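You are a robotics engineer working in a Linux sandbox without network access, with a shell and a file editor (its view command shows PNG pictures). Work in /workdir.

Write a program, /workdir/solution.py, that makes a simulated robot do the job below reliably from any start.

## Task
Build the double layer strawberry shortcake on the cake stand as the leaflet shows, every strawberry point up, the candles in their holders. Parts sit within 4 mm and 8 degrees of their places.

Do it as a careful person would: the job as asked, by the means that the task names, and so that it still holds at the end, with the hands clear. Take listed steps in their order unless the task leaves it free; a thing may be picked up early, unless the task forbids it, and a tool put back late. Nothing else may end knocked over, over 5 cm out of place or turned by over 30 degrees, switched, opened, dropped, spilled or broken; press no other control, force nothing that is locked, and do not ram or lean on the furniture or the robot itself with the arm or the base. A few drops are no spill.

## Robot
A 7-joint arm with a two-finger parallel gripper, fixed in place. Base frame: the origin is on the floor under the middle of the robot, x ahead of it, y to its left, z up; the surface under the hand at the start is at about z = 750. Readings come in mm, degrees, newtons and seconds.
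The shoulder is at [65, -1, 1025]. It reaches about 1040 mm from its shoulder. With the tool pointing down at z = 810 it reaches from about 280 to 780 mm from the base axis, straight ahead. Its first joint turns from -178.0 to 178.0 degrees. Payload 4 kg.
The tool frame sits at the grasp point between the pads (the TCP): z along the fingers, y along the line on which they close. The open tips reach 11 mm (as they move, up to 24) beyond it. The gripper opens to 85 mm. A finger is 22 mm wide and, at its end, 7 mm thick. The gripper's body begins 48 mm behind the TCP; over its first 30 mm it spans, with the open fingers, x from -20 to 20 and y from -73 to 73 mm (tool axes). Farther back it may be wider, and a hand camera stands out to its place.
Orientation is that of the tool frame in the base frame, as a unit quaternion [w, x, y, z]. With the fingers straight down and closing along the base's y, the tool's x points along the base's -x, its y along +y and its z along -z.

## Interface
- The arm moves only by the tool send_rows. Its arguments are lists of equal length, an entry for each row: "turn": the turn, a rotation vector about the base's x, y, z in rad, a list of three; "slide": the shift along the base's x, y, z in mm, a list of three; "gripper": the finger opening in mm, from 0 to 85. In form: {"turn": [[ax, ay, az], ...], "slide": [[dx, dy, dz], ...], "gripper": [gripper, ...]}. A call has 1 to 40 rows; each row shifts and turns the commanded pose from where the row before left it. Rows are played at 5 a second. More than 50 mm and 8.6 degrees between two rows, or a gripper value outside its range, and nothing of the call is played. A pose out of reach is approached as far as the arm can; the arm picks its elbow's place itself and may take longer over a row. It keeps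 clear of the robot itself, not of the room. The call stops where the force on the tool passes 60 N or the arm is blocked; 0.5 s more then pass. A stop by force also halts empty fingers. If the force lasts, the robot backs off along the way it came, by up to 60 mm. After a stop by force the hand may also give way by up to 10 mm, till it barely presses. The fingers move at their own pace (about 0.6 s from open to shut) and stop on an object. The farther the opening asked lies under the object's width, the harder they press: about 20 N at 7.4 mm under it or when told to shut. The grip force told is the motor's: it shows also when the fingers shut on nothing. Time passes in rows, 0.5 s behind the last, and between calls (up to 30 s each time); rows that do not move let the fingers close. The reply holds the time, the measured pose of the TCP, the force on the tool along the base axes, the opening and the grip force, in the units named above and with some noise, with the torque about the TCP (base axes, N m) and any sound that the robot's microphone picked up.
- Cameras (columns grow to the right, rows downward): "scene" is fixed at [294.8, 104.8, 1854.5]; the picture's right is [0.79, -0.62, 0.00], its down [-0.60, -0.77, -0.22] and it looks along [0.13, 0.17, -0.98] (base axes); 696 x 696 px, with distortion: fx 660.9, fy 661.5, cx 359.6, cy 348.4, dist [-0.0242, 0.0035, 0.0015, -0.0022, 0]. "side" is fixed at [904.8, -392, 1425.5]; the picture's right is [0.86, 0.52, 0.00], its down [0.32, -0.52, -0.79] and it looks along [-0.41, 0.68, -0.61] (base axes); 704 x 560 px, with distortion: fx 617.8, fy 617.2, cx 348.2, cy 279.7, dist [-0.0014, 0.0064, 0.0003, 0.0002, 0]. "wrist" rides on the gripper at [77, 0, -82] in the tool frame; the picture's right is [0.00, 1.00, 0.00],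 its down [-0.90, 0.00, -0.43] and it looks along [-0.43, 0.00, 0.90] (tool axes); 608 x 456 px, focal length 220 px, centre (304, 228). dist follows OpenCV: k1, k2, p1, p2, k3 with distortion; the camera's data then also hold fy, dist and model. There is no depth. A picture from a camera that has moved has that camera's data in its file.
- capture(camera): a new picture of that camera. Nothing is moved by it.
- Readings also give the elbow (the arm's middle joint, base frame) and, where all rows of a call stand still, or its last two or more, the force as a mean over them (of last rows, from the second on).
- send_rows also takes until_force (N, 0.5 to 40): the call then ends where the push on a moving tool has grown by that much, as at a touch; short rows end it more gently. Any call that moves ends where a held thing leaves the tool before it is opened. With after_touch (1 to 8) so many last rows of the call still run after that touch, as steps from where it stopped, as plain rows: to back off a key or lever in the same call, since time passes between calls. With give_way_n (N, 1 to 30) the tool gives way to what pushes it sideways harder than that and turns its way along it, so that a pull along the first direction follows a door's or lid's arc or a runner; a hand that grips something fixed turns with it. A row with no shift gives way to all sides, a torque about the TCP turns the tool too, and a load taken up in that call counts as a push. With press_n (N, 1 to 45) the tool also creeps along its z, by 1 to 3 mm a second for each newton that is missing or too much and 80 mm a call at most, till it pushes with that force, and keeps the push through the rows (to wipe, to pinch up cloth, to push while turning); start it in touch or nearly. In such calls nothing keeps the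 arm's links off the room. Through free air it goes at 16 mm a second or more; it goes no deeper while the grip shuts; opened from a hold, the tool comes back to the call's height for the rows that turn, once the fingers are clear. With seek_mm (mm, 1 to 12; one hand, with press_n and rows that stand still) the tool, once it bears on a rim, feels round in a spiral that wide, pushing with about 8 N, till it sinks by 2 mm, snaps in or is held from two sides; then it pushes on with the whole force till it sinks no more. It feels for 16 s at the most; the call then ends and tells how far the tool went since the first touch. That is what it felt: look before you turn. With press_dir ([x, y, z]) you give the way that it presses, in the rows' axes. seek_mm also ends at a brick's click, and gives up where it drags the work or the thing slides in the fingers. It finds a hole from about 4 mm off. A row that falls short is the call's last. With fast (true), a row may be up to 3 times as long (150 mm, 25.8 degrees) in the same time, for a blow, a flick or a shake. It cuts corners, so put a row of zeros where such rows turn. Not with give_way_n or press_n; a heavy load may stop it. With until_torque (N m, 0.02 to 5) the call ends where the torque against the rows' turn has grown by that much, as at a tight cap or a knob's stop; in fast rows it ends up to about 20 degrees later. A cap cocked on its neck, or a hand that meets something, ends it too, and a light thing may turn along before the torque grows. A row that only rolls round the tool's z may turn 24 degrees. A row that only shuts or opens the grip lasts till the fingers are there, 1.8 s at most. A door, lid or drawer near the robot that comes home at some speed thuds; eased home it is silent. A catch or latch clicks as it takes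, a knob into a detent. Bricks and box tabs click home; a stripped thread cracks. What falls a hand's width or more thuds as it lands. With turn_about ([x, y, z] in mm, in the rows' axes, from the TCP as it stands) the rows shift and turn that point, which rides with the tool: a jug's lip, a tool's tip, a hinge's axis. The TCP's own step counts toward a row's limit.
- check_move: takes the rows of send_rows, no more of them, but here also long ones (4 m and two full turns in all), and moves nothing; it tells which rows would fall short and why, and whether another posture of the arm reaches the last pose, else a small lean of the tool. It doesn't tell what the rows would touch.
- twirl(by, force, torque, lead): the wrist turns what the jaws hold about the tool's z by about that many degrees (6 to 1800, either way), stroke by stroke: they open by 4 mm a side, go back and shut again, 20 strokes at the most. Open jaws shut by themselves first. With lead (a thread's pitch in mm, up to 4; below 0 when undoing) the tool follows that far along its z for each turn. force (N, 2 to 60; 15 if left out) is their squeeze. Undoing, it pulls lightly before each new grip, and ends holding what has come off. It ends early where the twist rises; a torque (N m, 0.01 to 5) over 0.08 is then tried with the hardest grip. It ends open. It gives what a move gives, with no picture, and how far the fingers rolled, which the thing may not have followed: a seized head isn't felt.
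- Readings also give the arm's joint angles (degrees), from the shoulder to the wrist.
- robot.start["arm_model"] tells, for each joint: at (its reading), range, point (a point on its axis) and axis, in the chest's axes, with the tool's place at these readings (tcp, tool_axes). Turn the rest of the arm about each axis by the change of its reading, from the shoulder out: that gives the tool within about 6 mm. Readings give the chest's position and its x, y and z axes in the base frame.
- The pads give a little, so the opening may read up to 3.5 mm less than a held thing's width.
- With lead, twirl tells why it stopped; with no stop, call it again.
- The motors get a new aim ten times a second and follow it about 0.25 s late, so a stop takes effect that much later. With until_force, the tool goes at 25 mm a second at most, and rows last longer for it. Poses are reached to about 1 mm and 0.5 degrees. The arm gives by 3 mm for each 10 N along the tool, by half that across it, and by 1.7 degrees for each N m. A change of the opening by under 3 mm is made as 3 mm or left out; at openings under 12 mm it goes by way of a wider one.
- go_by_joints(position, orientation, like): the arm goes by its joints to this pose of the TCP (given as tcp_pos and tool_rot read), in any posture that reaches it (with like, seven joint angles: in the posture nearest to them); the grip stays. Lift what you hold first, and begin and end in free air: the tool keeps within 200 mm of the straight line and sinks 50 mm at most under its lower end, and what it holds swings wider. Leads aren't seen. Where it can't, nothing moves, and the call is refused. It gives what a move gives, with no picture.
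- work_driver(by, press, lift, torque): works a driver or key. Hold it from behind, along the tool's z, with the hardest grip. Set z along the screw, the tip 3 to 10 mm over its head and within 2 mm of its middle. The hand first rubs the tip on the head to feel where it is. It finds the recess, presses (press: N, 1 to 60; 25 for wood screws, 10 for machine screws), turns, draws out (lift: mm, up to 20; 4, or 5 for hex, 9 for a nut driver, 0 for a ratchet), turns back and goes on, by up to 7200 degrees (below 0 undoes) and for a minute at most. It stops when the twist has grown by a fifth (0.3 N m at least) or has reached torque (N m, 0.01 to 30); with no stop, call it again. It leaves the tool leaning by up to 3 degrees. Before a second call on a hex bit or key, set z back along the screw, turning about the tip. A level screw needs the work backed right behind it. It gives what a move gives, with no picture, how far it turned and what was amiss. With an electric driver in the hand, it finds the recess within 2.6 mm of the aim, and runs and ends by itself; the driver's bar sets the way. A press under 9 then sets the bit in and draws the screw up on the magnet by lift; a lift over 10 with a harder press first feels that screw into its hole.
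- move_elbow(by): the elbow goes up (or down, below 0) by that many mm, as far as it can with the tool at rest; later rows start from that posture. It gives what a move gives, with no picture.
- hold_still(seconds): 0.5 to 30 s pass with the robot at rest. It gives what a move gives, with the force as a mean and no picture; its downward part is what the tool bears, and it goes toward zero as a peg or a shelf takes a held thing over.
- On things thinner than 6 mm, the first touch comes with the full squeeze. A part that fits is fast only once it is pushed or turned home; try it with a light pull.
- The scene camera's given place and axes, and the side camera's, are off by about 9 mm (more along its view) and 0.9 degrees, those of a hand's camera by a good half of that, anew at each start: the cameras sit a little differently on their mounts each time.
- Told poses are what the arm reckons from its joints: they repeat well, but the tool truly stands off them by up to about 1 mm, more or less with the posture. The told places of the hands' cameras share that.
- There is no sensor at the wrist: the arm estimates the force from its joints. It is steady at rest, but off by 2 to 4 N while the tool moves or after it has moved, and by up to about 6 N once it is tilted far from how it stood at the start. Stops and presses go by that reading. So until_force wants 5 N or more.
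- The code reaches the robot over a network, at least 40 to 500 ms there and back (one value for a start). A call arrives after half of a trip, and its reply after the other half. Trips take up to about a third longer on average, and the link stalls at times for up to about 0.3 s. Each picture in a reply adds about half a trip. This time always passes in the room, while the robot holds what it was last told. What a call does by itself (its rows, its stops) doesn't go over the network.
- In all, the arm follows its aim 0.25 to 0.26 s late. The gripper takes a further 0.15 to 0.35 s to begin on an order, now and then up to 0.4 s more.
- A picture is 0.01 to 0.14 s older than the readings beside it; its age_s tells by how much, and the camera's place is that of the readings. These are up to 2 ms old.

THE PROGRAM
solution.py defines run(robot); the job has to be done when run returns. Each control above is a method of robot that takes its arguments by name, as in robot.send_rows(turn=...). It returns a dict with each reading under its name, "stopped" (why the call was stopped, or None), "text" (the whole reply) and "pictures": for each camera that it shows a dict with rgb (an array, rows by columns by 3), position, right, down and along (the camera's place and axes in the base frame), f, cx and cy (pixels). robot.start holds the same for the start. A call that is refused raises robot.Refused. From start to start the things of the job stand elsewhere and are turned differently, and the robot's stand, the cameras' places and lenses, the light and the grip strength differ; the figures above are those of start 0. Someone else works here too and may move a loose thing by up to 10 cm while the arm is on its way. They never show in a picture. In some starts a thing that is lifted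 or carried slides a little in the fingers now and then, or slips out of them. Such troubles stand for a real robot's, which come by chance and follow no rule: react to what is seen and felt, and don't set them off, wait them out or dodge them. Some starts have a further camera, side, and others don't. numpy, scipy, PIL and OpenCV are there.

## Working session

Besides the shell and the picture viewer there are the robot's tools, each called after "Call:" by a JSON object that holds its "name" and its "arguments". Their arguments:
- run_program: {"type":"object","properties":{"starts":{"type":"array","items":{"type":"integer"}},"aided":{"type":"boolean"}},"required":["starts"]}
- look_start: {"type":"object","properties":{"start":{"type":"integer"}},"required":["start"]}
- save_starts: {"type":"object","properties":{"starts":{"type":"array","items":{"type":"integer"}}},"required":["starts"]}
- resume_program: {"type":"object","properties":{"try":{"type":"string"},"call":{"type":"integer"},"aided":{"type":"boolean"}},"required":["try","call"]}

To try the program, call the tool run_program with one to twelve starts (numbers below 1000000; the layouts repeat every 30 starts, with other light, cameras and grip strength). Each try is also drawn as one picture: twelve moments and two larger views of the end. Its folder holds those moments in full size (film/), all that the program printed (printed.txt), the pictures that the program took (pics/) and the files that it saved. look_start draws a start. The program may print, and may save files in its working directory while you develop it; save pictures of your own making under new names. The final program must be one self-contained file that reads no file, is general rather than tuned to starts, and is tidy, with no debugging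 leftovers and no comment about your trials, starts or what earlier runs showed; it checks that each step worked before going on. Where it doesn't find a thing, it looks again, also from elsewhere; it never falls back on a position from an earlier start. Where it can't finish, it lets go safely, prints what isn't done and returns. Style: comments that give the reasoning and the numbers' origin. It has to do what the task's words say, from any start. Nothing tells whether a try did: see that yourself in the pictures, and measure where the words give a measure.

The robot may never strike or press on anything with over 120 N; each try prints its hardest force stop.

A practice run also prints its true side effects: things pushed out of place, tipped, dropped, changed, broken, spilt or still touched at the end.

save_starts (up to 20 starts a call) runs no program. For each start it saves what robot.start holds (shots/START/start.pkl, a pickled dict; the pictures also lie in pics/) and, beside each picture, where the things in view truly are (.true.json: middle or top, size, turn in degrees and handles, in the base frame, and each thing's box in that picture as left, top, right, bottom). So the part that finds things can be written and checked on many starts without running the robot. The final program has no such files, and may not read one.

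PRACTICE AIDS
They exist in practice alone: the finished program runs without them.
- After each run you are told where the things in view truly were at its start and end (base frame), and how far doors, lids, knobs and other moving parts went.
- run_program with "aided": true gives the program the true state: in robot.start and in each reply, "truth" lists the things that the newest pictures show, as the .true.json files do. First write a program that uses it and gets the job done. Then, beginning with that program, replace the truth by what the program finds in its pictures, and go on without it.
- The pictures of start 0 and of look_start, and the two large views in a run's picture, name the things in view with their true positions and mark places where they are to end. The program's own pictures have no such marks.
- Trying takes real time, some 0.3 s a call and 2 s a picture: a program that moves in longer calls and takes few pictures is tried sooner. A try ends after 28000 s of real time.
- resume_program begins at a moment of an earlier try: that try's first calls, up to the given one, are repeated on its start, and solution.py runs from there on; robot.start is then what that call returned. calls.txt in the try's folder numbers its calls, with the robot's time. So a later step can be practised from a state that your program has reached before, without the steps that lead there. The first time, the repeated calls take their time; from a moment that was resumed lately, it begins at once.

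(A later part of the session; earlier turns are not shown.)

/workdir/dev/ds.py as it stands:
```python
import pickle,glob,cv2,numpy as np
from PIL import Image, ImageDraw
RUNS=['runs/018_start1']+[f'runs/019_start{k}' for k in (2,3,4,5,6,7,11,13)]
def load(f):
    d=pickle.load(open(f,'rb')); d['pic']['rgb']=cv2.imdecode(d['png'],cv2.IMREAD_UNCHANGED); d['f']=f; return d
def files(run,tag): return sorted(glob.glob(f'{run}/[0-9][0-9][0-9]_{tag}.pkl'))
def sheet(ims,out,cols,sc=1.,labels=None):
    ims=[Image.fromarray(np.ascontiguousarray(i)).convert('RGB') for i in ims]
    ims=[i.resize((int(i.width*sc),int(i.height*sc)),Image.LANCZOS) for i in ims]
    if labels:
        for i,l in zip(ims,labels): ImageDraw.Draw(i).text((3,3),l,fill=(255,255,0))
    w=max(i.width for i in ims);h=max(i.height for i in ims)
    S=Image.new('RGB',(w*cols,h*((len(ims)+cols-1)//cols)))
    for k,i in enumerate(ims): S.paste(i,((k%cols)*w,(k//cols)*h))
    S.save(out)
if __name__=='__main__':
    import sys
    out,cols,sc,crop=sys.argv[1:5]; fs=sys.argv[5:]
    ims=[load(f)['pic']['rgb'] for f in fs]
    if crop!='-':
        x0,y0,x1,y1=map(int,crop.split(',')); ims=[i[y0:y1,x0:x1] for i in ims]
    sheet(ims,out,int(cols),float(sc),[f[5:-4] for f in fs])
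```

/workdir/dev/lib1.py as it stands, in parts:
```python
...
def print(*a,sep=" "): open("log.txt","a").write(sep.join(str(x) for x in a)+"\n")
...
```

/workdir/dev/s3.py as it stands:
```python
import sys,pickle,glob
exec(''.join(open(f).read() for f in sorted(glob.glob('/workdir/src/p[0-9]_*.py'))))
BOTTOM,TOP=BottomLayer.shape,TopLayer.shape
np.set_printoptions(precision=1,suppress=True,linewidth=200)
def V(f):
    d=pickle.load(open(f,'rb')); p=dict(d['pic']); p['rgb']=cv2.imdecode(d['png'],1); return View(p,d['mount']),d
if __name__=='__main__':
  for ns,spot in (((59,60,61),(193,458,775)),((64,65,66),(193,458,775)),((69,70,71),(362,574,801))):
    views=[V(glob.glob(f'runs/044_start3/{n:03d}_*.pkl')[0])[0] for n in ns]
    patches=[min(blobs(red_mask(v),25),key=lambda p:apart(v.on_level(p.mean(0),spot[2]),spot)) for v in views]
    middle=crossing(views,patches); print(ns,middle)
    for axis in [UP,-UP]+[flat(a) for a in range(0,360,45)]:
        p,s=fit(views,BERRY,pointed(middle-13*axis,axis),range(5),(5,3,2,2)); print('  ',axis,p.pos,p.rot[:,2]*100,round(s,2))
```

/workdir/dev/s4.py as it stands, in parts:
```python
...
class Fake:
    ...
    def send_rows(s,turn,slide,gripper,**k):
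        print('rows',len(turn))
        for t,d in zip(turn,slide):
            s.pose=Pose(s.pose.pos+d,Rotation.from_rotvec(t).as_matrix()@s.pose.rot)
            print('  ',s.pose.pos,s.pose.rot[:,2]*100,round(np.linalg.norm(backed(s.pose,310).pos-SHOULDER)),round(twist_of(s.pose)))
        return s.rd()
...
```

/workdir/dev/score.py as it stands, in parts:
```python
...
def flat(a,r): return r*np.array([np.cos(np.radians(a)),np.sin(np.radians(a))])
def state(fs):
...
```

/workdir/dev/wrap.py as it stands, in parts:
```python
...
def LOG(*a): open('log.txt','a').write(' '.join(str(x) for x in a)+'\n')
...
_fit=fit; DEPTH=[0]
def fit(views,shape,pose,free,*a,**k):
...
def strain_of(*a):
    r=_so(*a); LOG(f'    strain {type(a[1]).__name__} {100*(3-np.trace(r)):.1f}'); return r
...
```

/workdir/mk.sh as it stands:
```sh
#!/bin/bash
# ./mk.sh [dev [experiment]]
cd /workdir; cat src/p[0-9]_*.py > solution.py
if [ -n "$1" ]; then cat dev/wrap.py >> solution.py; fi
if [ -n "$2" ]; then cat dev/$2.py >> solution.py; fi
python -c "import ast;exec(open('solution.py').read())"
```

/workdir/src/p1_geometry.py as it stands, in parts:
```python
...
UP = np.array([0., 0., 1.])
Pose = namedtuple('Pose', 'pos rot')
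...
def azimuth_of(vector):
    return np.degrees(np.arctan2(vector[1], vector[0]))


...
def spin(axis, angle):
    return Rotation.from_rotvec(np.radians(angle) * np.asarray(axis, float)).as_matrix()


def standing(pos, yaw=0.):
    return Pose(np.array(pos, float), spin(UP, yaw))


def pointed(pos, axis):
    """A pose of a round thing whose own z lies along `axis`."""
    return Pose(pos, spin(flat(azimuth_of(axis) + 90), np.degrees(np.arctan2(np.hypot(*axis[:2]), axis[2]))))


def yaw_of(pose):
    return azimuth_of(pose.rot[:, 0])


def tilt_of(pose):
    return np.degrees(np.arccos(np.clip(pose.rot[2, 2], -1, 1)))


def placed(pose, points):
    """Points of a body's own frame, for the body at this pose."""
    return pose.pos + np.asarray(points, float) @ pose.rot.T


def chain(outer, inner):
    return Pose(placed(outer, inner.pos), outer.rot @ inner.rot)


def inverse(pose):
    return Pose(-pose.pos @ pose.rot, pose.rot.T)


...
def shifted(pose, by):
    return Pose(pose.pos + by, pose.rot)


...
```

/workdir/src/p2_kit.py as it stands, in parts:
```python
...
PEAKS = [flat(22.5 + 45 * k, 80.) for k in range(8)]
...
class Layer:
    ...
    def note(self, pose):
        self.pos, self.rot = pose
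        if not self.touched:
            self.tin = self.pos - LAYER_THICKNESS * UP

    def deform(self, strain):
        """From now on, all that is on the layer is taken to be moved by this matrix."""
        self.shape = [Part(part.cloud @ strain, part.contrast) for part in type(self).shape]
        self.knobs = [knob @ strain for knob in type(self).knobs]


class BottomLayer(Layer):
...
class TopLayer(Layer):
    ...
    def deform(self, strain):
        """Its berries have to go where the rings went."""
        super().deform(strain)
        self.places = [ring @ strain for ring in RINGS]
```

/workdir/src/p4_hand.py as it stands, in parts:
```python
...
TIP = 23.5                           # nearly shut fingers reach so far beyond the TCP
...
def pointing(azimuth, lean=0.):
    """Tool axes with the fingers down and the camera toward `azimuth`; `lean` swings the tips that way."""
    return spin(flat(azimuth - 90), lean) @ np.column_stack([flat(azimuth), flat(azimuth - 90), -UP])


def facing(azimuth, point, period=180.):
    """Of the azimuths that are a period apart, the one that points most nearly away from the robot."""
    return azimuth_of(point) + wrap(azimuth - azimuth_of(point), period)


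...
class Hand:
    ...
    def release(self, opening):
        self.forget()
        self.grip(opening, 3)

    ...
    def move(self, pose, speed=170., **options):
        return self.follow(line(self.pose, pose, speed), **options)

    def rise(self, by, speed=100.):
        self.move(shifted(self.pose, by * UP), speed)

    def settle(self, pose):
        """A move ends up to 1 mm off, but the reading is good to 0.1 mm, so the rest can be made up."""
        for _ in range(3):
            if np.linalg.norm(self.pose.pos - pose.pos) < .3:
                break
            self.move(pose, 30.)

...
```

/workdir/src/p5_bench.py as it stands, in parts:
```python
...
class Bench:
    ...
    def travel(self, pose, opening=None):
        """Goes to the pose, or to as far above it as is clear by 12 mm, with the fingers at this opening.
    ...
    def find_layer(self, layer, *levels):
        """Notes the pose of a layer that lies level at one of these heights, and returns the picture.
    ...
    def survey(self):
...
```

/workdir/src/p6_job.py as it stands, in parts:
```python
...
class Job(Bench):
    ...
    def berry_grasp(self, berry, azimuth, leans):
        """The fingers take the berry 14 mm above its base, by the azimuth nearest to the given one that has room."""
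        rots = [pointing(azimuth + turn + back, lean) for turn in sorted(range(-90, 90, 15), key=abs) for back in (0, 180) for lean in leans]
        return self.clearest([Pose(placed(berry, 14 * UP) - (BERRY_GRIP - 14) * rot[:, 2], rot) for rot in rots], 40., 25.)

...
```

```bash
cd /workdir; cat dev/m5.py; python dev/m5.py runs/067_start45 12 14 15 16; sed -n 28,45p runs/067_start45/calls.txt; ls runs/067_start45 runs/067_start45/film; grep -h -B8 -A3 "STOP carry_top" runs/067*/log.txt | cut -c1-150; grep -l "STOP carry_top" runs/06[5-7]*/log.txt
```

```text
import sys,pickle,glob,cv2,numpy as np
run=sys.argv[1]; ns=[int(a) for a in sys.argv[2:]]
ims=[]
for n in ns:
    d=pickle.load(open(glob.glob(f'{run}/{n:03d}_*.pkl')[0],'rb')); im=cv2.imdecode(d['png'],1)[...,::-1]
    ims.append(cv2.resize(im[170:370,204:404],None,fx=2,fy=2,interpolation=cv2.INTER_CUBIC))
while len(ims)%4: ims.append(ims[0]*0)
cv2.imwrite('view/m.png',np.vstack([np.hstack(ims[k:k+4]) for k in range(0,len(ims),4)]))
28 88.7 s send_rows
29 89.1 s capture
30 92.2 s send_rows
31 95.1 s send_rows
32 97.5 s send_rows
33 101.0 s send_rows
34 102.6 s send_rows
35 103.9 s hold_still
36 105.5 s send_rows
37 106.9 s hold_still
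38 115.8 s send_rows
39 117.7 s send_rows
40 119.9 s send_rows
41 125.8 s send_rows
42 126.2 s capture
43 129.7 s send_rows
44 130.1 s capture
45 132.1 s send_rows
runs/067_start45:
001_overview.pkl
002_feel_height.pkl
003_calibrate_camera.pkl
004_calibrate_camera.pkl
005_calibrate_camera.pkl
006_calibrate_camera.pkl
007_calibrate_camera.pkl
008_calibrate_camera.pkl
009_find_layer.pkl
010_find_stand.pkl
011_find_layer.pkl
012_draw_bottom.pkl
013_find_stand.pkl
014_find_layer.pkl
015_find_layer.pkl
016_find_layer.pkl
017_find_layer.pkl
calls.txt
film
film.png
log.txt
pics
printed.txt
solution.py
state_027_place_bottom.pk

runs/067_start45/film:
00_0s.png
01_14s.png
02_29s.png
03_40s.png
04_55s.png
05_66s.png
06_73s.png
07_89s.png
08_101s.png
09_116s.png
10_133s.png
11_142s.png
    lead 10.4 off 0.6
    fit fit_holders TOP [765.9 180.  828.2] moved [ 0.2 -0.8  0. ] yaw -35.0 tilt 0.0 share 0.50 | vs truth [-1.1 -1.   0.2] tilt 0 yaw -35.0
  grip pinch_holder 11.6 -> 13.9/16.4 Fz 0.1
  grip pinch_holder -1 -> 12.9/6.1 Fz 0.1
  grip pinch_holder 26.0 -> 25.7/0.1 Fz 0.1
  grip pinch_holder -1 -> 25.7/0.2 Fz 0.1
  grip pinch_holder 11.2 -> 13.9/15.9 Fz 0.2
  grip pinch_holder -1 -> 12.5/10.1 Fz 0.1
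  STOP carry_top stopped in row 31: the held thing left the tool; the command [524.3, 342.3, 973.6] 11.2 0.1
  grip carry_top -1 -> 11.2/0.0 Fz -1.4
  grip carry_top 26.0 -> 26.1/0.0 Fz -1.4
  grip carry_top -1 -> 26.1/0.0 Fz -1.4
--
> place_top c221 t473
> pinch_holder c221 t473
#43 c223 t479 pinch_holder [778.8, 199.3, 879.5] w25.5/0.0 F [-1.1, 1.0, -0.6]
    fit approach TOP [766.7 180.8 828. ] moved [0.3 0.  0. ] yaw -35.0 tilt 0.0 share 0.57 | vs truth [-0.3 -0.2  0. ] tilt 0 yaw -35.0
    lead 10.8 off 0.3
    fit fit_holders TOP [766.4 180.5 828. ] moved [-0.  -0.3  0. ] yaw -35.0 tilt 0.0 share 0.51 | vs truth [-0.6 -0.5  0. ] tilt 0 yaw -35.0
  grip pinch_holder 11.6 -> 14.4/14.0 Fz -1.2
  grip pinch_holder -1 -> 12.9/9.1 Fz 0.7
  STOP carry_top stopped in row 14: the held thing left the tool; the command [731.8, 139.3, 961.0] 11.0 0.0
  grip carry_top -1 -> 11.0/0.0 Fz -3.9
  grip carry_top 26.0 -> 26.2/0.0 Fz -4.0
  grip carry_top -1 -> 26.2/0.1 Fz -4.0
--
    lead 7.7 off 4.9
> pinch_holder c238 t508
#46 c240 t514 pinch_holder [769.5, 189.1, 880.6] w25.8/0.1 F [0.0, 0.5, -1.4]
    fit approach TOP [762.2 168.9 828. ] moved [-0.1 -0.4  0. ] yaw -18.4 tilt 0.0 share 0.46 | vs truth [ 0.2 -0.1  0. ] tilt 0 yaw -18.0
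    lead 9.0 off 0.4
    fit fit_holders TOP [762.1 168.6 828. ] moved [-0.1 -0.6  0. ] yaw -18.4 tilt 0.0 share 0.49 | vs truth [ 0.1 -0.4  0. ] tilt 0 yaw -18.0
  grip pinch_holder 11.4 -> 14.1/12.6 Fz -2.1
  grip pinch_holder -1 -> 12.9/8.4 Fz -2.6
  STOP carry_top stopped in row 23: the held thing left the tool; the command [535.0, 294.7, 1001.9] 11.8 0.1
  grip carry_top -1 -> 11.0/0.1 Fz -2.3
  grip carry_top 26.0 -> 25.8/0.0 Fz -2.4
  grip carry_top -1 -> 25.8/0.0 Fz -2.4
runs/066_start30/log.txt
runs/067_start30/log.txt
runs/067_start43/log.txt
```

View /workdir/view/m.png

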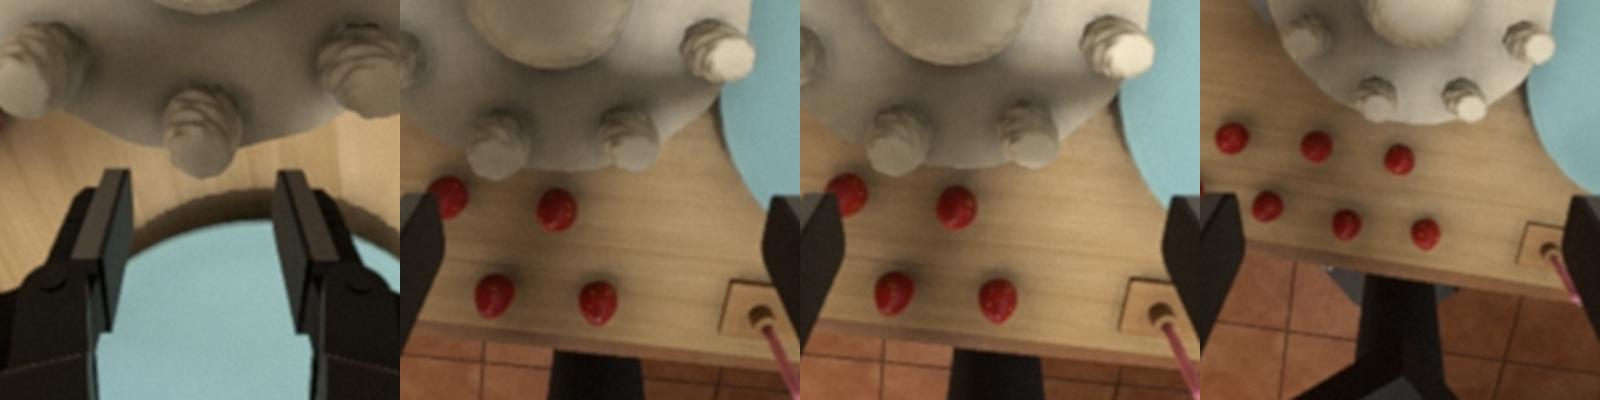

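```bash
cd /workdir; cat > dev/g10.py <<'E'

def experiment(robot):
    job=Job(robot); hand=job.hand; job.survey()
    LOG('strength',job.strength)
    for n,orders in enumerate(((27.0,26.8,26.6,26.4,26.2,26.0),(25.8,25.6,25.4,25.2,25.0,24.6),(26.6,26.4,26.2,26.0,25.8,25.6))):
        berry=standing(job.loose['berry'].pop(0)); grasp=job.berry_grasp(berry,azimuth_of(berry.pos),(0,))
        job.travel(shifted(grasp,60*UP),40.); hand.move(grasp); hand.settle(grasp)
        for order in orders:
            o=[]
            for rows in (1,1,20,20):
                still=[[0.,0.,0.]]*rows; t=robot.state['time']
                r=robot.r.send_rows(turn=still,slide=still,gripper=[order]*rows); robot.state=r
                o.append(f"{r['width']}/{r['grip_force']}"+(f"(STOP {r['stopped'][11:18]})" if r['stopped'] else ''))
            LOG('order',order,' '.join(o))
            hand.readings=r; hand.opening=34.; still=[[0.,0.,0.]]*3; robot.r.send_rows(turn=still,slide=still,gripper=[34.]*3)
        hand.rise(60)
    LOG(r['text'])
E
./mk.sh dev g10
```

```text
(no output)
```

Call:
{"name": "run_program", "arguments": {"starts": [45,34], "aided": true}}

```text
start 45: the program ran to its end; ended at 364 s after 131 calls; force stops 0; side effects: cake berry6 broken; picture: runs/068_start45/film.png
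truly, at the start (base frame, mm): cake stand middle [541.0, 374.0, 777.0], turned -46.0 degrees; bottom sponge layer middle [361.0, 596.0, 825.0], turned -36.0 degrees; top sponge layer middle [758.0, 186.0, 816.0], turned -36.0 degrees; hulled strawberry middle [291.0, 361.0, 777.0], turned -46.0 degrees; hulled strawberry middle [314.0, 433.0, 777.0], turned 1.0 degrees; hulled strawberry middle [238.0, 410.0, 777.0], turned 48.0 degrees; hulled strawberry middle [263.0, 484.0, 777.0], turned 95.0 degrees; hulled strawberry middle [192.0, 465.0, 777.0], turned 142.0 degrees; hulled strawberry middle [209.0, 532.0, 777.0], turned -171.0 degrees; hulled strawberry middle [144.0, 519.0, 777.0], turned -124.0 degrees; hulled strawberry middle [520.0, 123.0, 777.0], turned -77.0 degrees; hulled strawberry middle [590.0, 141.0, 777.0], turned -30.0 degrees; hulled strawberry middle [574.0, 75.0, 777.0], turned 17.0 degrees; hulled strawberry middle [639.0, 88.0, 777.0], turned 64.0 degrees; hulled strawberry middle [622.0, 21.0, 777.0], turned 111.0 degrees; hulled strawberry middle [693.0, 41.0, 777.0], turned 158.0 degrees
truly, at the end (base frame, mm): cake stand middle [541.0, 374.0, 777.0], turned -46.0 degrees; bottom sponge layer middle [361.0, 596.0, 825.0], turned -36.0 degrees; top sponge layer middle [758.0, 186.0, 816.0], turned -36.0 degrees; hulled strawberry middle [291.0, 361.0, 777.0], turned -46.0 degrees; hulled strawberry middle [314.0, 433.0, 777.0], turned 1.0 degrees; hulled strawberry middle [238.0, 410.0, 777.0], turned 48.0 degrees; hulled strawberry middle [263.0, 484.0, 777.0], turned 95.0 degrees; hulled strawberry middle [192.0, 465.0, 777.0], turned 143.0 degrees; hulled strawberry middle [209.0, 532.0, 777.0], turned -171.0 degrees; hulled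 strawberry middle [144.0, 519.0, 777.0], turned -123.0 degrees; hulled strawberry middle [520.0, 123.0, 777.0], turned -77.0 degrees; hulled strawberry middle [590.0, 141.0, 777.0], turned -30.0 degrees; hulled strawberry middle [574.0, 75.0, 777.0], turned 17.0 degrees; hulled strawberry middle [639.0, 88.0, 777.0], turned 64.0 degrees; hulled strawberry middle [622.0, 21.0, 777.0], turned 111.0 degrees; hulled strawberry middle [693.0, 41.0, 777.0], turned 158.0 degrees

start 34: the program ran to its end; ended at 329 s after 133 calls; force stops 0; side effects: none; picture: runs/068_start34/film.png
truly, at the start (base frame, mm): cake stand middle [547.0, 365.0, 777.0], turned -45.0 degrees; bottom sponge layer middle [363.0, 584.0, 825.0], turned -35.0 degrees; top sponge layer middle [767.0, 181.0, 816.0], turned -35.0 degrees; hulled strawberry middle [298.0, 349.0, 777.0], turned -45.0 degrees; hulled strawberry middle [319.0, 421.0, 777.0], turned 2.0 degrees; hulled strawberry middle [244.0, 397.0, 777.0], turned 49.0 degrees; hulled strawberry middle [268.0, 471.0, 777.0], turned 96.0 degrees; hulled strawberry middle [197.0, 451.0, 777.0], turned 143.0 degrees; hulled strawberry middle [212.0, 518.0, 777.0], turned -170.0 degrees; hulled strawberry middle [148.0, 504.0, 777.0], turned -123.0 degrees; hulled strawberry middle [530.0, 114.0, 777.0], turned -76.0 degrees; hulled strawberry middle [600.0, 133.0, 777.0], turned -29.0 degrees; hulled strawberry middle [585.0, 67.0, 777.0], turned 18.0 degrees; hulled strawberry middle [650.0, 81.0, 777.0], turned 65.0 degrees; hulled strawberry middle [633.0, 14.0, 777.0], turned 112.0 degrees; hulled strawberry middle [705.0, 34.0, 777.0], turned 159.0 degrees
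truly, at the end (base frame, mm): cake stand middle [547.0, 365.0, 777.0], turned -45.0 degrees; bottom sponge layer middle [363.0, 584.0, 825.0], turned -35.0 degrees; top sponge layer middle [767.0, 181.0, 816.0], turned -35.0 degrees; hulled strawberry middle [298.0, 349.0, 777.0], turned -45.0 degrees; hulled strawberry middle [319.0, 421.0, 777.0], turned 2.0 degrees; hulled strawberry middle [244.0, 397.0, 777.0], turned 49.0 degrees; hulled strawberry middle [268.0, 471.0, 777.0], turned 96.0 degrees; hulled strawberry middle [197.0, 451.0, 777.0], turned 143.0 degrees; hulled strawberry middle [213.0, 518.0, 777.0], turned -170.0 degrees; hulled strawberry middle [148.0, 504.0, 777.0], turned -122.0 degrees; hulled strawberry middle [530.0, 114.0, 777.0], turned -76.0 degrees; hulled strawberry middle [600.0, 133.0, 777.0], turned -29.0 degrees; hulled strawberry middle [585.0, 67.0, 777.0], turned 18.0 degrees; hulled strawberry middle [650.0, 81.0, 777.0], turned 65.0 degrees; hulled strawberry middle [633.0, 14.0, 777.0], turned 112.0 degrees; hulled strawberry middle [705.0, 34.0, 777.0], turned 159.0 degrees
```

```bash
cd /workdir; for r in runs/068*; do sed -n '/^strength/,$p' $r/log.txt | cut -c1-400; done
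```

```text
strength 16.4
order 27.0 27.7/0.5 27.7/0.4 27.7/0.2 27.7/0.0
order 26.8 27.1/0.8 27.1/1.2 27.1/0.8 27.1/1.1
order 26.6 27.7/0.8 27.7/0.5 27.7/0.7 27.7/0.6
order 26.4 27.1/0.6 27.1/0.9 27.1/1.0 27.1/0.8
order 26.2 26.7/1.6 26.7/2.0 26.7/1.8 26.7/1.5
order 26.0 26.7/1.5 26.7/1.9 26.7/1.4 26.7/2.1
order 25.8 27.7/2.6 27.7/3.0 27.7/2.9 27.7/2.3
order 25.6 27.7/2.7 27.1/3.4 27.1/3.3 27.1/3.4
order 25.4 27.7/2.4 27.7/2.2 27.7/2.4 27.7/2.2
order 25.2 27.1/3.1 27.1/3.4 27.1/3.9 27.1/3.7
order 25.0 27.1/3.5 27.1/4.5 27.1/3.8 27.1/3.3
order 24.6 27.1/4.0 27.1/3.7 27.1/3.6 27.1/3.4
order 26.6 27.1/0.9 27.1/0.6 27.1/0.3 27.1/1.0
order 26.4 27.1/1.4 27.1/1.9 27.1/1.5 27.1/1.7
order 26.2 26.7/1.7 26.7/1.4 26.7/1.9 26.7/1.9
order 26.0 26.7/1.6 26.7/2.0 26.7/1.8 26.7/2.1
order 25.8 26.7/2.2 26.7/1.7 26.7/1.7 26.7/2.2
order 25.6 26.7/1.5 26.7/1.8 26.7/1.6 26.7/2.1
time: 325.5
tcp_pos: [197.3, 451.1, 793.5]
tool_rot: [0.0, 0.838, 0.546, -0.001]
force: [0.0, -1.7, 0.7]
mean force: [-0.05, -1.69, 0.69]
torque: [0.23, 0.04, -0.01]
width: 26.7
grip_force: 2.1
joint angles: [63.4, 41.5, -14.6, 99.8, 14.6, 40.6, -19.4]
elbow: [190.0, 246.0, 1341.0]
joints allow a turn about the tool's z of: [220.0, -240.0]
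chest position: [0.2, 0.1, 1024.8]
chest axes: [[1.0, 0.0, 0.0], [0.0, 1.0, 0.0], [0.0, 0.0, 1.0]]
strength 32.8
order 27.0 27.6/1.2 27.6/1.5 27.6/1.2 27.6/0.5
order 26.8 27.3/1.4 27.3/1.8 27.3/1.3 27.3/1.9
order 26.6 27.6/0.7 27.6/0.9 27.6/0.7 27.6/1.5
order 26.4 27.3/2.2 27.3/2.3 27.3/2.3 27.3/1.7
order 26.2 26.7/3.2 26.7/2.9 26.7/2.6 26.7/3.1
order 26.0 26.7/3.9 26.7/3.5 26.7/3.9 26.7/3.2
order 25.8 27.3/4.6 27.3/4.5 27.3/4.6 27.3/4.1
order 25.6 27.3/4.1 27.3/4.3 27.3/4.2 27.3/4.5
order 25.4 26.4/12.1 27.6/4.9(STOP row 1: ) 33.9/2.0(STOP row 4: ) 25.5/0.0
order 25.2 25.5/0.0 25.5/0.0 25.5/0.0 25.5/0.0
order 25.0 24.9/0.1 24.9/0.0 24.9/0.1 24.9/0.0
order 24.6 24.9/0.0 24.9/0.0 24.9/0.1 24.9/0.0
order 26.6 27.3/0.8 27.3/1.5 27.3/0.9 27.3/1.0
order 26.4 27.3/0.4 27.3/0.7 27.3/0.7 27.3/0.4
order 26.2 26.7/1.7 26.7/2.1 26.7/1.6 26.7/2.2
order 26.0 26.4/3.3 26.4/2.8 26.4/2.4 26.4/2.6
order 25.8 26.1/6.1 26.1/6.1 26.1/6.1 26.1/6.0
order 25.6 26.4/2.4 26.4/3.0 26.4/2.7 26.4/2.5
time: 359.4
tcp_pos: [193.1, 465.8, 793.2]
tool_rot: [-0.001, 0.832, 0.555, -0.001]
force: [1.2, 0.6, -2.1]
mean force: [1.24, 0.52, -2.07]
torque: [0.1, 0.24, 0.06]
width: 26.4
grip_force: 2.5
joint angles: [64.5, 42.7, -14.5, 97.2, 14.4, 42.0, -18.6]
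elbow: [187.0, 254.0, 1335.1]
joints allow a turn about the tool's z of: [220.0, -230.0]
chest position: [0.2, 0.1, 1024.9]
chest axes: [[1.0, 0.0, 0.0], [0.0, 1.0, 0.0], [0.0, 0.0, 1.0]]
```

```bash
cd /workdir; cat > dev/k12.py <<'E'
exec(open('dev/s3.py').read().split("if __name__")[0])
for r,ns in (('runs/067_start45',(14,15,17)),('runs/067_start40',(14,17,18))):
  for n in ns:
    v,d=V(glob.glob(f'{r}/{n:03d}_*.pkl')[0]); t=[t for t in d['truth'] if 'bottom' in t['name']][0]; print(t)
    best=None
    for az in range(0,360,45):
      for sq in (0,.04,.08):
        L=BottomLayer(); L.touched=True; p=pointed(np.array(t['centre'])+3.5*UP,spin(flat(az),t['tilt'])@UP); p=Pose(p.pos,spin(flat(az),t['tilt'])@spin(UP,t['yaw']))
        ac=flat(22.5+90); L.deform(np.eye(3)-sq*np.outer(ac,ac))
        p,s=fit([v],L.shape,p,range(6),(6,4,2,2))
        if best is None or s>best[0]: best=(s,p,sq)
    L.note(best[1]); S=strain_of(v,L); print(r,n,best[0].round(2),best[1].pos,round(tilt_of(L),1),best[2],f'{100*(3-np.trace(S)):.1f}')
E
python dev/k12.py; cat dev/dent.py | head -30; grep -l broken runs/*/printed.txt | head
```

```text
{'name': 'bottom sponge layer', 'centre': [403.0, 538.0, 825.0], 'size': [195.0, 195.0, 71.0], 'yaw': -35.0, 'tilt': 6, 'foot_top_z': [777.0, 872.0]}
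runs/067_start45 14 0.37 [405.6 539.1 831.4] 8.2 0.08 0.1
{'name': 'bottom sponge layer', 'centre': [403.0, 538.0, 825.0], 'size': [195.0, 195.0, 71.0], 'yaw': -35.0, 'tilt': 6, 'foot_top_z': [777.0, 872.0]}
runs/067_start45 15 0.39 [405.4 539.3 824.7] 1.1 0 6.4
{'name': 'bottom sponge layer', 'centre': [403.0, 538.0, 825.0], 'size': [195.0, 195.0, 71.0], 'yaw': -35.0, 'tilt': 6, 'foot_top_z': [777.0, 872.0]}
runs/067_start45 17 0.39 [401.9 538.5 828.1] 1.9 0.04 5.1
{'name': 'bottom sponge layer', 'centre': [490.0, 421.0, 828.0], 'size': [195.0, 195.0, 71.0], 'yaw': -35.0, 'tilt': 0, 'foot_top_z': [792.0, 863.0]}
runs/067_start40 14 0.44 [488.7 421.5 828.9] 6.8 0.04 3.0
{'name': 'bottom sponge layer', 'centre': [524.0, 376.0, 826.0], 'size': [195.0, 195.0, 71.0], 'yaw': -35.0, 'tilt': 3, 'foot_top_z': [786.0, 867.0]}
runs/067_start40 17 0.38 [524.5 377.2 829.9] 7.3 0 2.4
{'name': 'bottom sponge layer', 'centre': [524.0, 376.0, 826.0], 'size': [195.0, 195.0, 71.0], 'yaw': -35.0, 'tilt': 3, 'foot_top_z': [786.0, 867.0]}
runs/067_start40 18 0.38 [524.6 377.6 829.2] 9.5 0.04 1.2
import sys; sys.path.insert(0,'dev')
from ds import *; from geo import *
from scipy import ndimage as ndi
def holders(d,z):
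    p=d['pic']; f=cv2.GaussianBlur(p['rgb'].astype(np.float32)+4,(0,0),.7); L=np.log(f); y=L[...,1]-L[...,2]; g=L[...,0]-L[...,1]
    m=(y>0.75)&(g<0.32)&(f[...,1]>35); m=ndi.binary_fill_holes(ndi.binary_closing(m,iterations=2)); m=ndi.binary_opening(m,iterations=2)
    lab,n=ndi.label(m); o=[]
    for i in range(1,n+1):
        ys,xs=np.nonzero(lab==i)
        if 150<len(xs)<1500 and abs(xs.mean()-304)<90 and 180<ys.mean()<360:
            r=ray(p,[[xs.mean(),ys.mean()]])[0]; o.append(p['position']+r*(z-p['position'][2])/r[2])
    return np.array(o)
if __name__=='__main__':
  for f in sys.argv[1:]:
    d=load(f); h=holders(d,836)
    if len(h)!=3: print(f,len(h)); continue
    h=h[np.argsort(h@camR(d['pic'])[:,1])]; w=np.linalg.norm(h[0]-h[1]); l=np.linalg.norm((h[0]+h[1])/2-h[2])
    print(f[5:],f'{w:.1f} {l:.1f} ratio {w/l/1.1547:.3f}')
```

```bash
cd /workdir; cat > dev/k13.py <<'E'
exec(open('dev/s3.py').read().split("if __name__")[0])
import re
R=[]
for r in sys.argv[1:]:
    log=open(r+'/log.txt').read()
    if '> place_top' not in log: continue
    st=float(re.findall(r'strength (\S+)',log)[0]); log=log.split('> place_top')[1].split('> fill')[0]
    g=re.findall(r'grip pinch_holder (\S+) -> (\S+) .*\n  grip pinch_holder -1 -> (\S+)',log); o=' '.join(f'{a}>{b},{c}' for a,b,c in g if float(a)<20)
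    ms=list(re.finditer(r'#(\d+) .*find_layer.*\n.*TOP \[(.*?)\].*?yaw (\S+)',log)); sq=[]
    for m in ms[:1]+ms[-1:]:
        v,d=V(glob.glob(f'{r}/{int(m[1]):03d}_*.pkl')[0]); L=TopLayer(); L.note(standing(list(map(float,m[2].split())),float(m[3]))); sq.append(f'{100*(3-np.trace(strain_of(v,L))):.1f}')
    R.append((st,f"{r[5:]} {o} | sq {' '.join(sq)} | "+' '.join(re.findall(r'STOP carry_top stopped in row (\d+)',log))))
for s,o in sorted(R): print(s,o)
E
python dev/k13.py runs/06[5-7]* runs/054* 2>&1
```

```text
16.1 065_start34 10.6>14.9/8.9,13.5/7.1 | sq 0.0 0.0 | 
16.1 067_start34 10.8>14.9/9.2,13.5/6.7 | sq 0.0 0.0 | 
17.2 066_start65 10.9>14.8/9.2,13.5/7.2 | sq 0.0 0.0 | 
17.3 054_start5 10.4>14.7/10.4,13.2/6.6 | sq 0.0 0.0 | 26
17.3 065_start37 10.6>14.9/12.2,13.2/9.0 | sq 0.0 0.0 | 
17.4 054_start18 10.4>12.8/10.8,12.5/7.9 | sq 0.0 2.3 | 
18.3 054_start10 10.4>14.1/14.6,12.5/10.6 | sq 0.0 2.5 | 
18.5 065_start47 10.6>14.4/13.7,12.8/7.7 | sq 0.0 0.0 | 
18.9 054_start3 10.4>14.5/16.0,12.4/9.2 | sq 0.0 3.0 | 
18.9 065_start42 10.6>14.0/14.2,12.4/10.1 | sq 1.2 1.1 | 
20.2 066_start71 11.1>14.8/9.2,13.6/7.1 | sq 0.0 0.0 | 
20.4 065_start35 10.6>14.0/14.0,12.3/9.0 | sq 1.3 1.2 | 
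20.6 067_start35 11.2>14.4/13.7,12.7/7.7 | sq 0.0 0.0 | 
21.0 067_start42 11.2>14.0/14.1,12.9/7.7 | sq 0.0 0.0 | 
21.6 065_start36 10.8>13.9/16.0,12.9/9.3 | sq 5.1 4.6 | 
21.7 066_start36 11.3>14.3/16.5,12.9/7.5 | sq 1.3 1.0 | 
22.3 065_start41 10.9>14.4/11.4,13.2/8.5 | sq 1.7 2.0 | 
22.8 066_start33 11.3>14.4/15.5,12.8/8.6 | sq 0.0 0.0 | 
23.1 066_start46 11.4>14.7/9.9,13.6/6.6 | sq 0.0 0.0 | 
23.2 065_start39 11.0>14.5/11.8,13.1/7.2 | sq 0.0 0.0 | 
23.3 065_start38 11.0>14.5/13.7,13.3/8.8 | sq 0.1 0.3 | 
23.3 067_start38 11.4>14.5/13.4,13.3/9.0 | sq 0.0 0.0 | 
23.5 066_start32 11.4>14.4/12.3,13.2/8.7 | sq 0.0 0.0 | 
23.7 067_start33 11.4>14.4/15.4,12.8/8.0 | sq 0.0 0.0 | 
24.5 054_start2 11.2>14.4/17.4,12.7/6.9 | sq 0.0 0.0 | 
25.6 054_start4 11.4>14.4/13.6,13.0/9.4 | sq 0.0 1.9 | 31
26.1 067_start44 11.6>14.5/14.6,13.2/9.4 | sq 0.0 0.2 | 
26.3 065_start44 11.3>14.5/18.6,12.9/9.3 | sq 0.0 0.0 | 
26.4 066_start43 11.6>13.7/13.2,12.5/9.0 | sq 2.2 2.4 | 
26.6 067_start43 11.6>14.4/14.0,12.9/9.1 11.4>14.1/12.6,12.9/8.4 | sq 0.0 2.5 | 14 23
27.0 067_start49 11.6>14.1/19.2,12.7/9.5 | sq 0.4 0.4 | 
28.4 054_start1 11.8>14.4/9.0,13.7/4.8 11.5>14.4/10.2,13.2/6.7 11.6>14.4/10.2,13.2/5.9 11.4>14.4/10.6,13.2/7.0 | sq 0.0 0.0 | 13 10 28
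29.2 066_start49 11.6>12.7/8.8,12.3/7.7 | sq 0.9 0.7 | 
30.3 054_start7 11.8>14.4/15.5,12.9/5.3 | sq 0.0 0.0 | 
30.4 066_start75 11.6>13.5/19.4,12.9/7.3 | sq 0.0 0.0 | 
31.6 065_start31 11.5>13.9/12.4,13.3/7.8 | sq 0.0 0.0 | 
31.8 067_start75 11.6>12.9/9.8,12.5/8.3 | sq 0.5 0.7 | 
32.1 054_start8 11.8>14.9/13.9,12.7/7.6 | sq 0.0 0.0 | 8
32.6 054_start17 11.8>14.0/14.2,12.4/6.1 | sq 0.0 0.1 | 
32.8 065_start45 11.5>14.4/17.3,12.3/6.8 | sq 0.0 0.0 | 
33.6 054_start13 11.8>14.4/13.5,12.9/7.3 | sq 0.0 1.0 | 26
34.5 066_start30 11.6>13.9/17.3,12.9/6.0 11.2>14.5/18.3,12.9/10.6 | sq 4.3 4.9 | 30
34.7 067_start30 11.6>13.9/16.4,12.9/6.1 11.2>13.9/15.9,12.5/10.1 | sq 3.6 3.6 | 31
35.1 066_start48 11.6>14.0/11.7,13.3/7.4 | sq 0.0 0.0 | 
```

```bash
cd /workdir; cat > dev/g11.py <<'E'

def scale(job,layer,d):
    view=job.find_layer(layer,layer.pos[2]); P=np.array([s[:2] for s,_ in layer.marks])
    Q=np.array([placed(chain(inverse(layer),_fit([view],parts,layer.pose,(0,1))[0]),s)[:2] for s,parts in layer.marks])
    M=np.linalg.lstsq(P,Q,rcond=None)[0]; e=np.cross(UP,d); return 100*(1-np.linalg.norm(d[:2]@M)/np.linalg.norm(e[:2]@M))
def experiment(robot):
    job=Job(robot); hand=job.hand; job.survey(); layer=job.bottom; layer.touched=True
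    LOG('strength',job.strength)
    PROC={'A':((25.5,8),(19.3,8)),'B':((19.3,12),),'C':((26,8),(22.7,1),(19.4,8)),'D':((24.5,8),(19.6,8))}
    names='ABCD'; shift=int(job.strength*10)%4
    for n in range(8):
        name=names[(n+n//4+shift)%4]; peak=PEAKS[n]; d=flat(azimuth_of(peak)+90)
        before=scale(job,layer,d)
        azimuth=facing(yaw_of(layer)+azimuth_of(peak),placed(layer,peak))
        start=chain(layer,Pose(peak+(TIP+2.3)*UP,pointing(azimuth-yaw_of(layer))))
        job.travel(shifted(start,50*UP),40.); hand.move(start,60.); o=[]
        def call(order,slides):
            r=robot.r.send_rows(turn=[[0.,0.,0.]]*len(slides),slide=slides,gripper=[order]*len(slides)); hand.readings=robot.state=r
            o.append(f"{r['width']}/{r['grip_force']}"+(f"(STOP {r['stopped'][11:18]})" if r['stopped'] else ''))
        for order,rows in PROC[name]: call(order,[[0.,0.,0.]]*rows)
        o.append('|'); call(order,[[0.,0.,1.6]]*5+[[0.,0.,0.]]*2); call(order,[flat(azimuth_of(layer.rot@peak),.3).tolist()]*30); call(order,[flat(azimuth_of(layer.rot@peak),-.3).tolist()]*30)
        hand.opening=order
        with contextlib.suppress(Trouble): hand.move(shifted(start,UP),20.)
        hand.release(40); hand.rise(45)
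        LOG('trial',name,' '.join(o),f'squash {before:.1f} -> {scale(job,layer,d):.1f}')
E
./mk.sh dev g11
```

```text
(no output)
```

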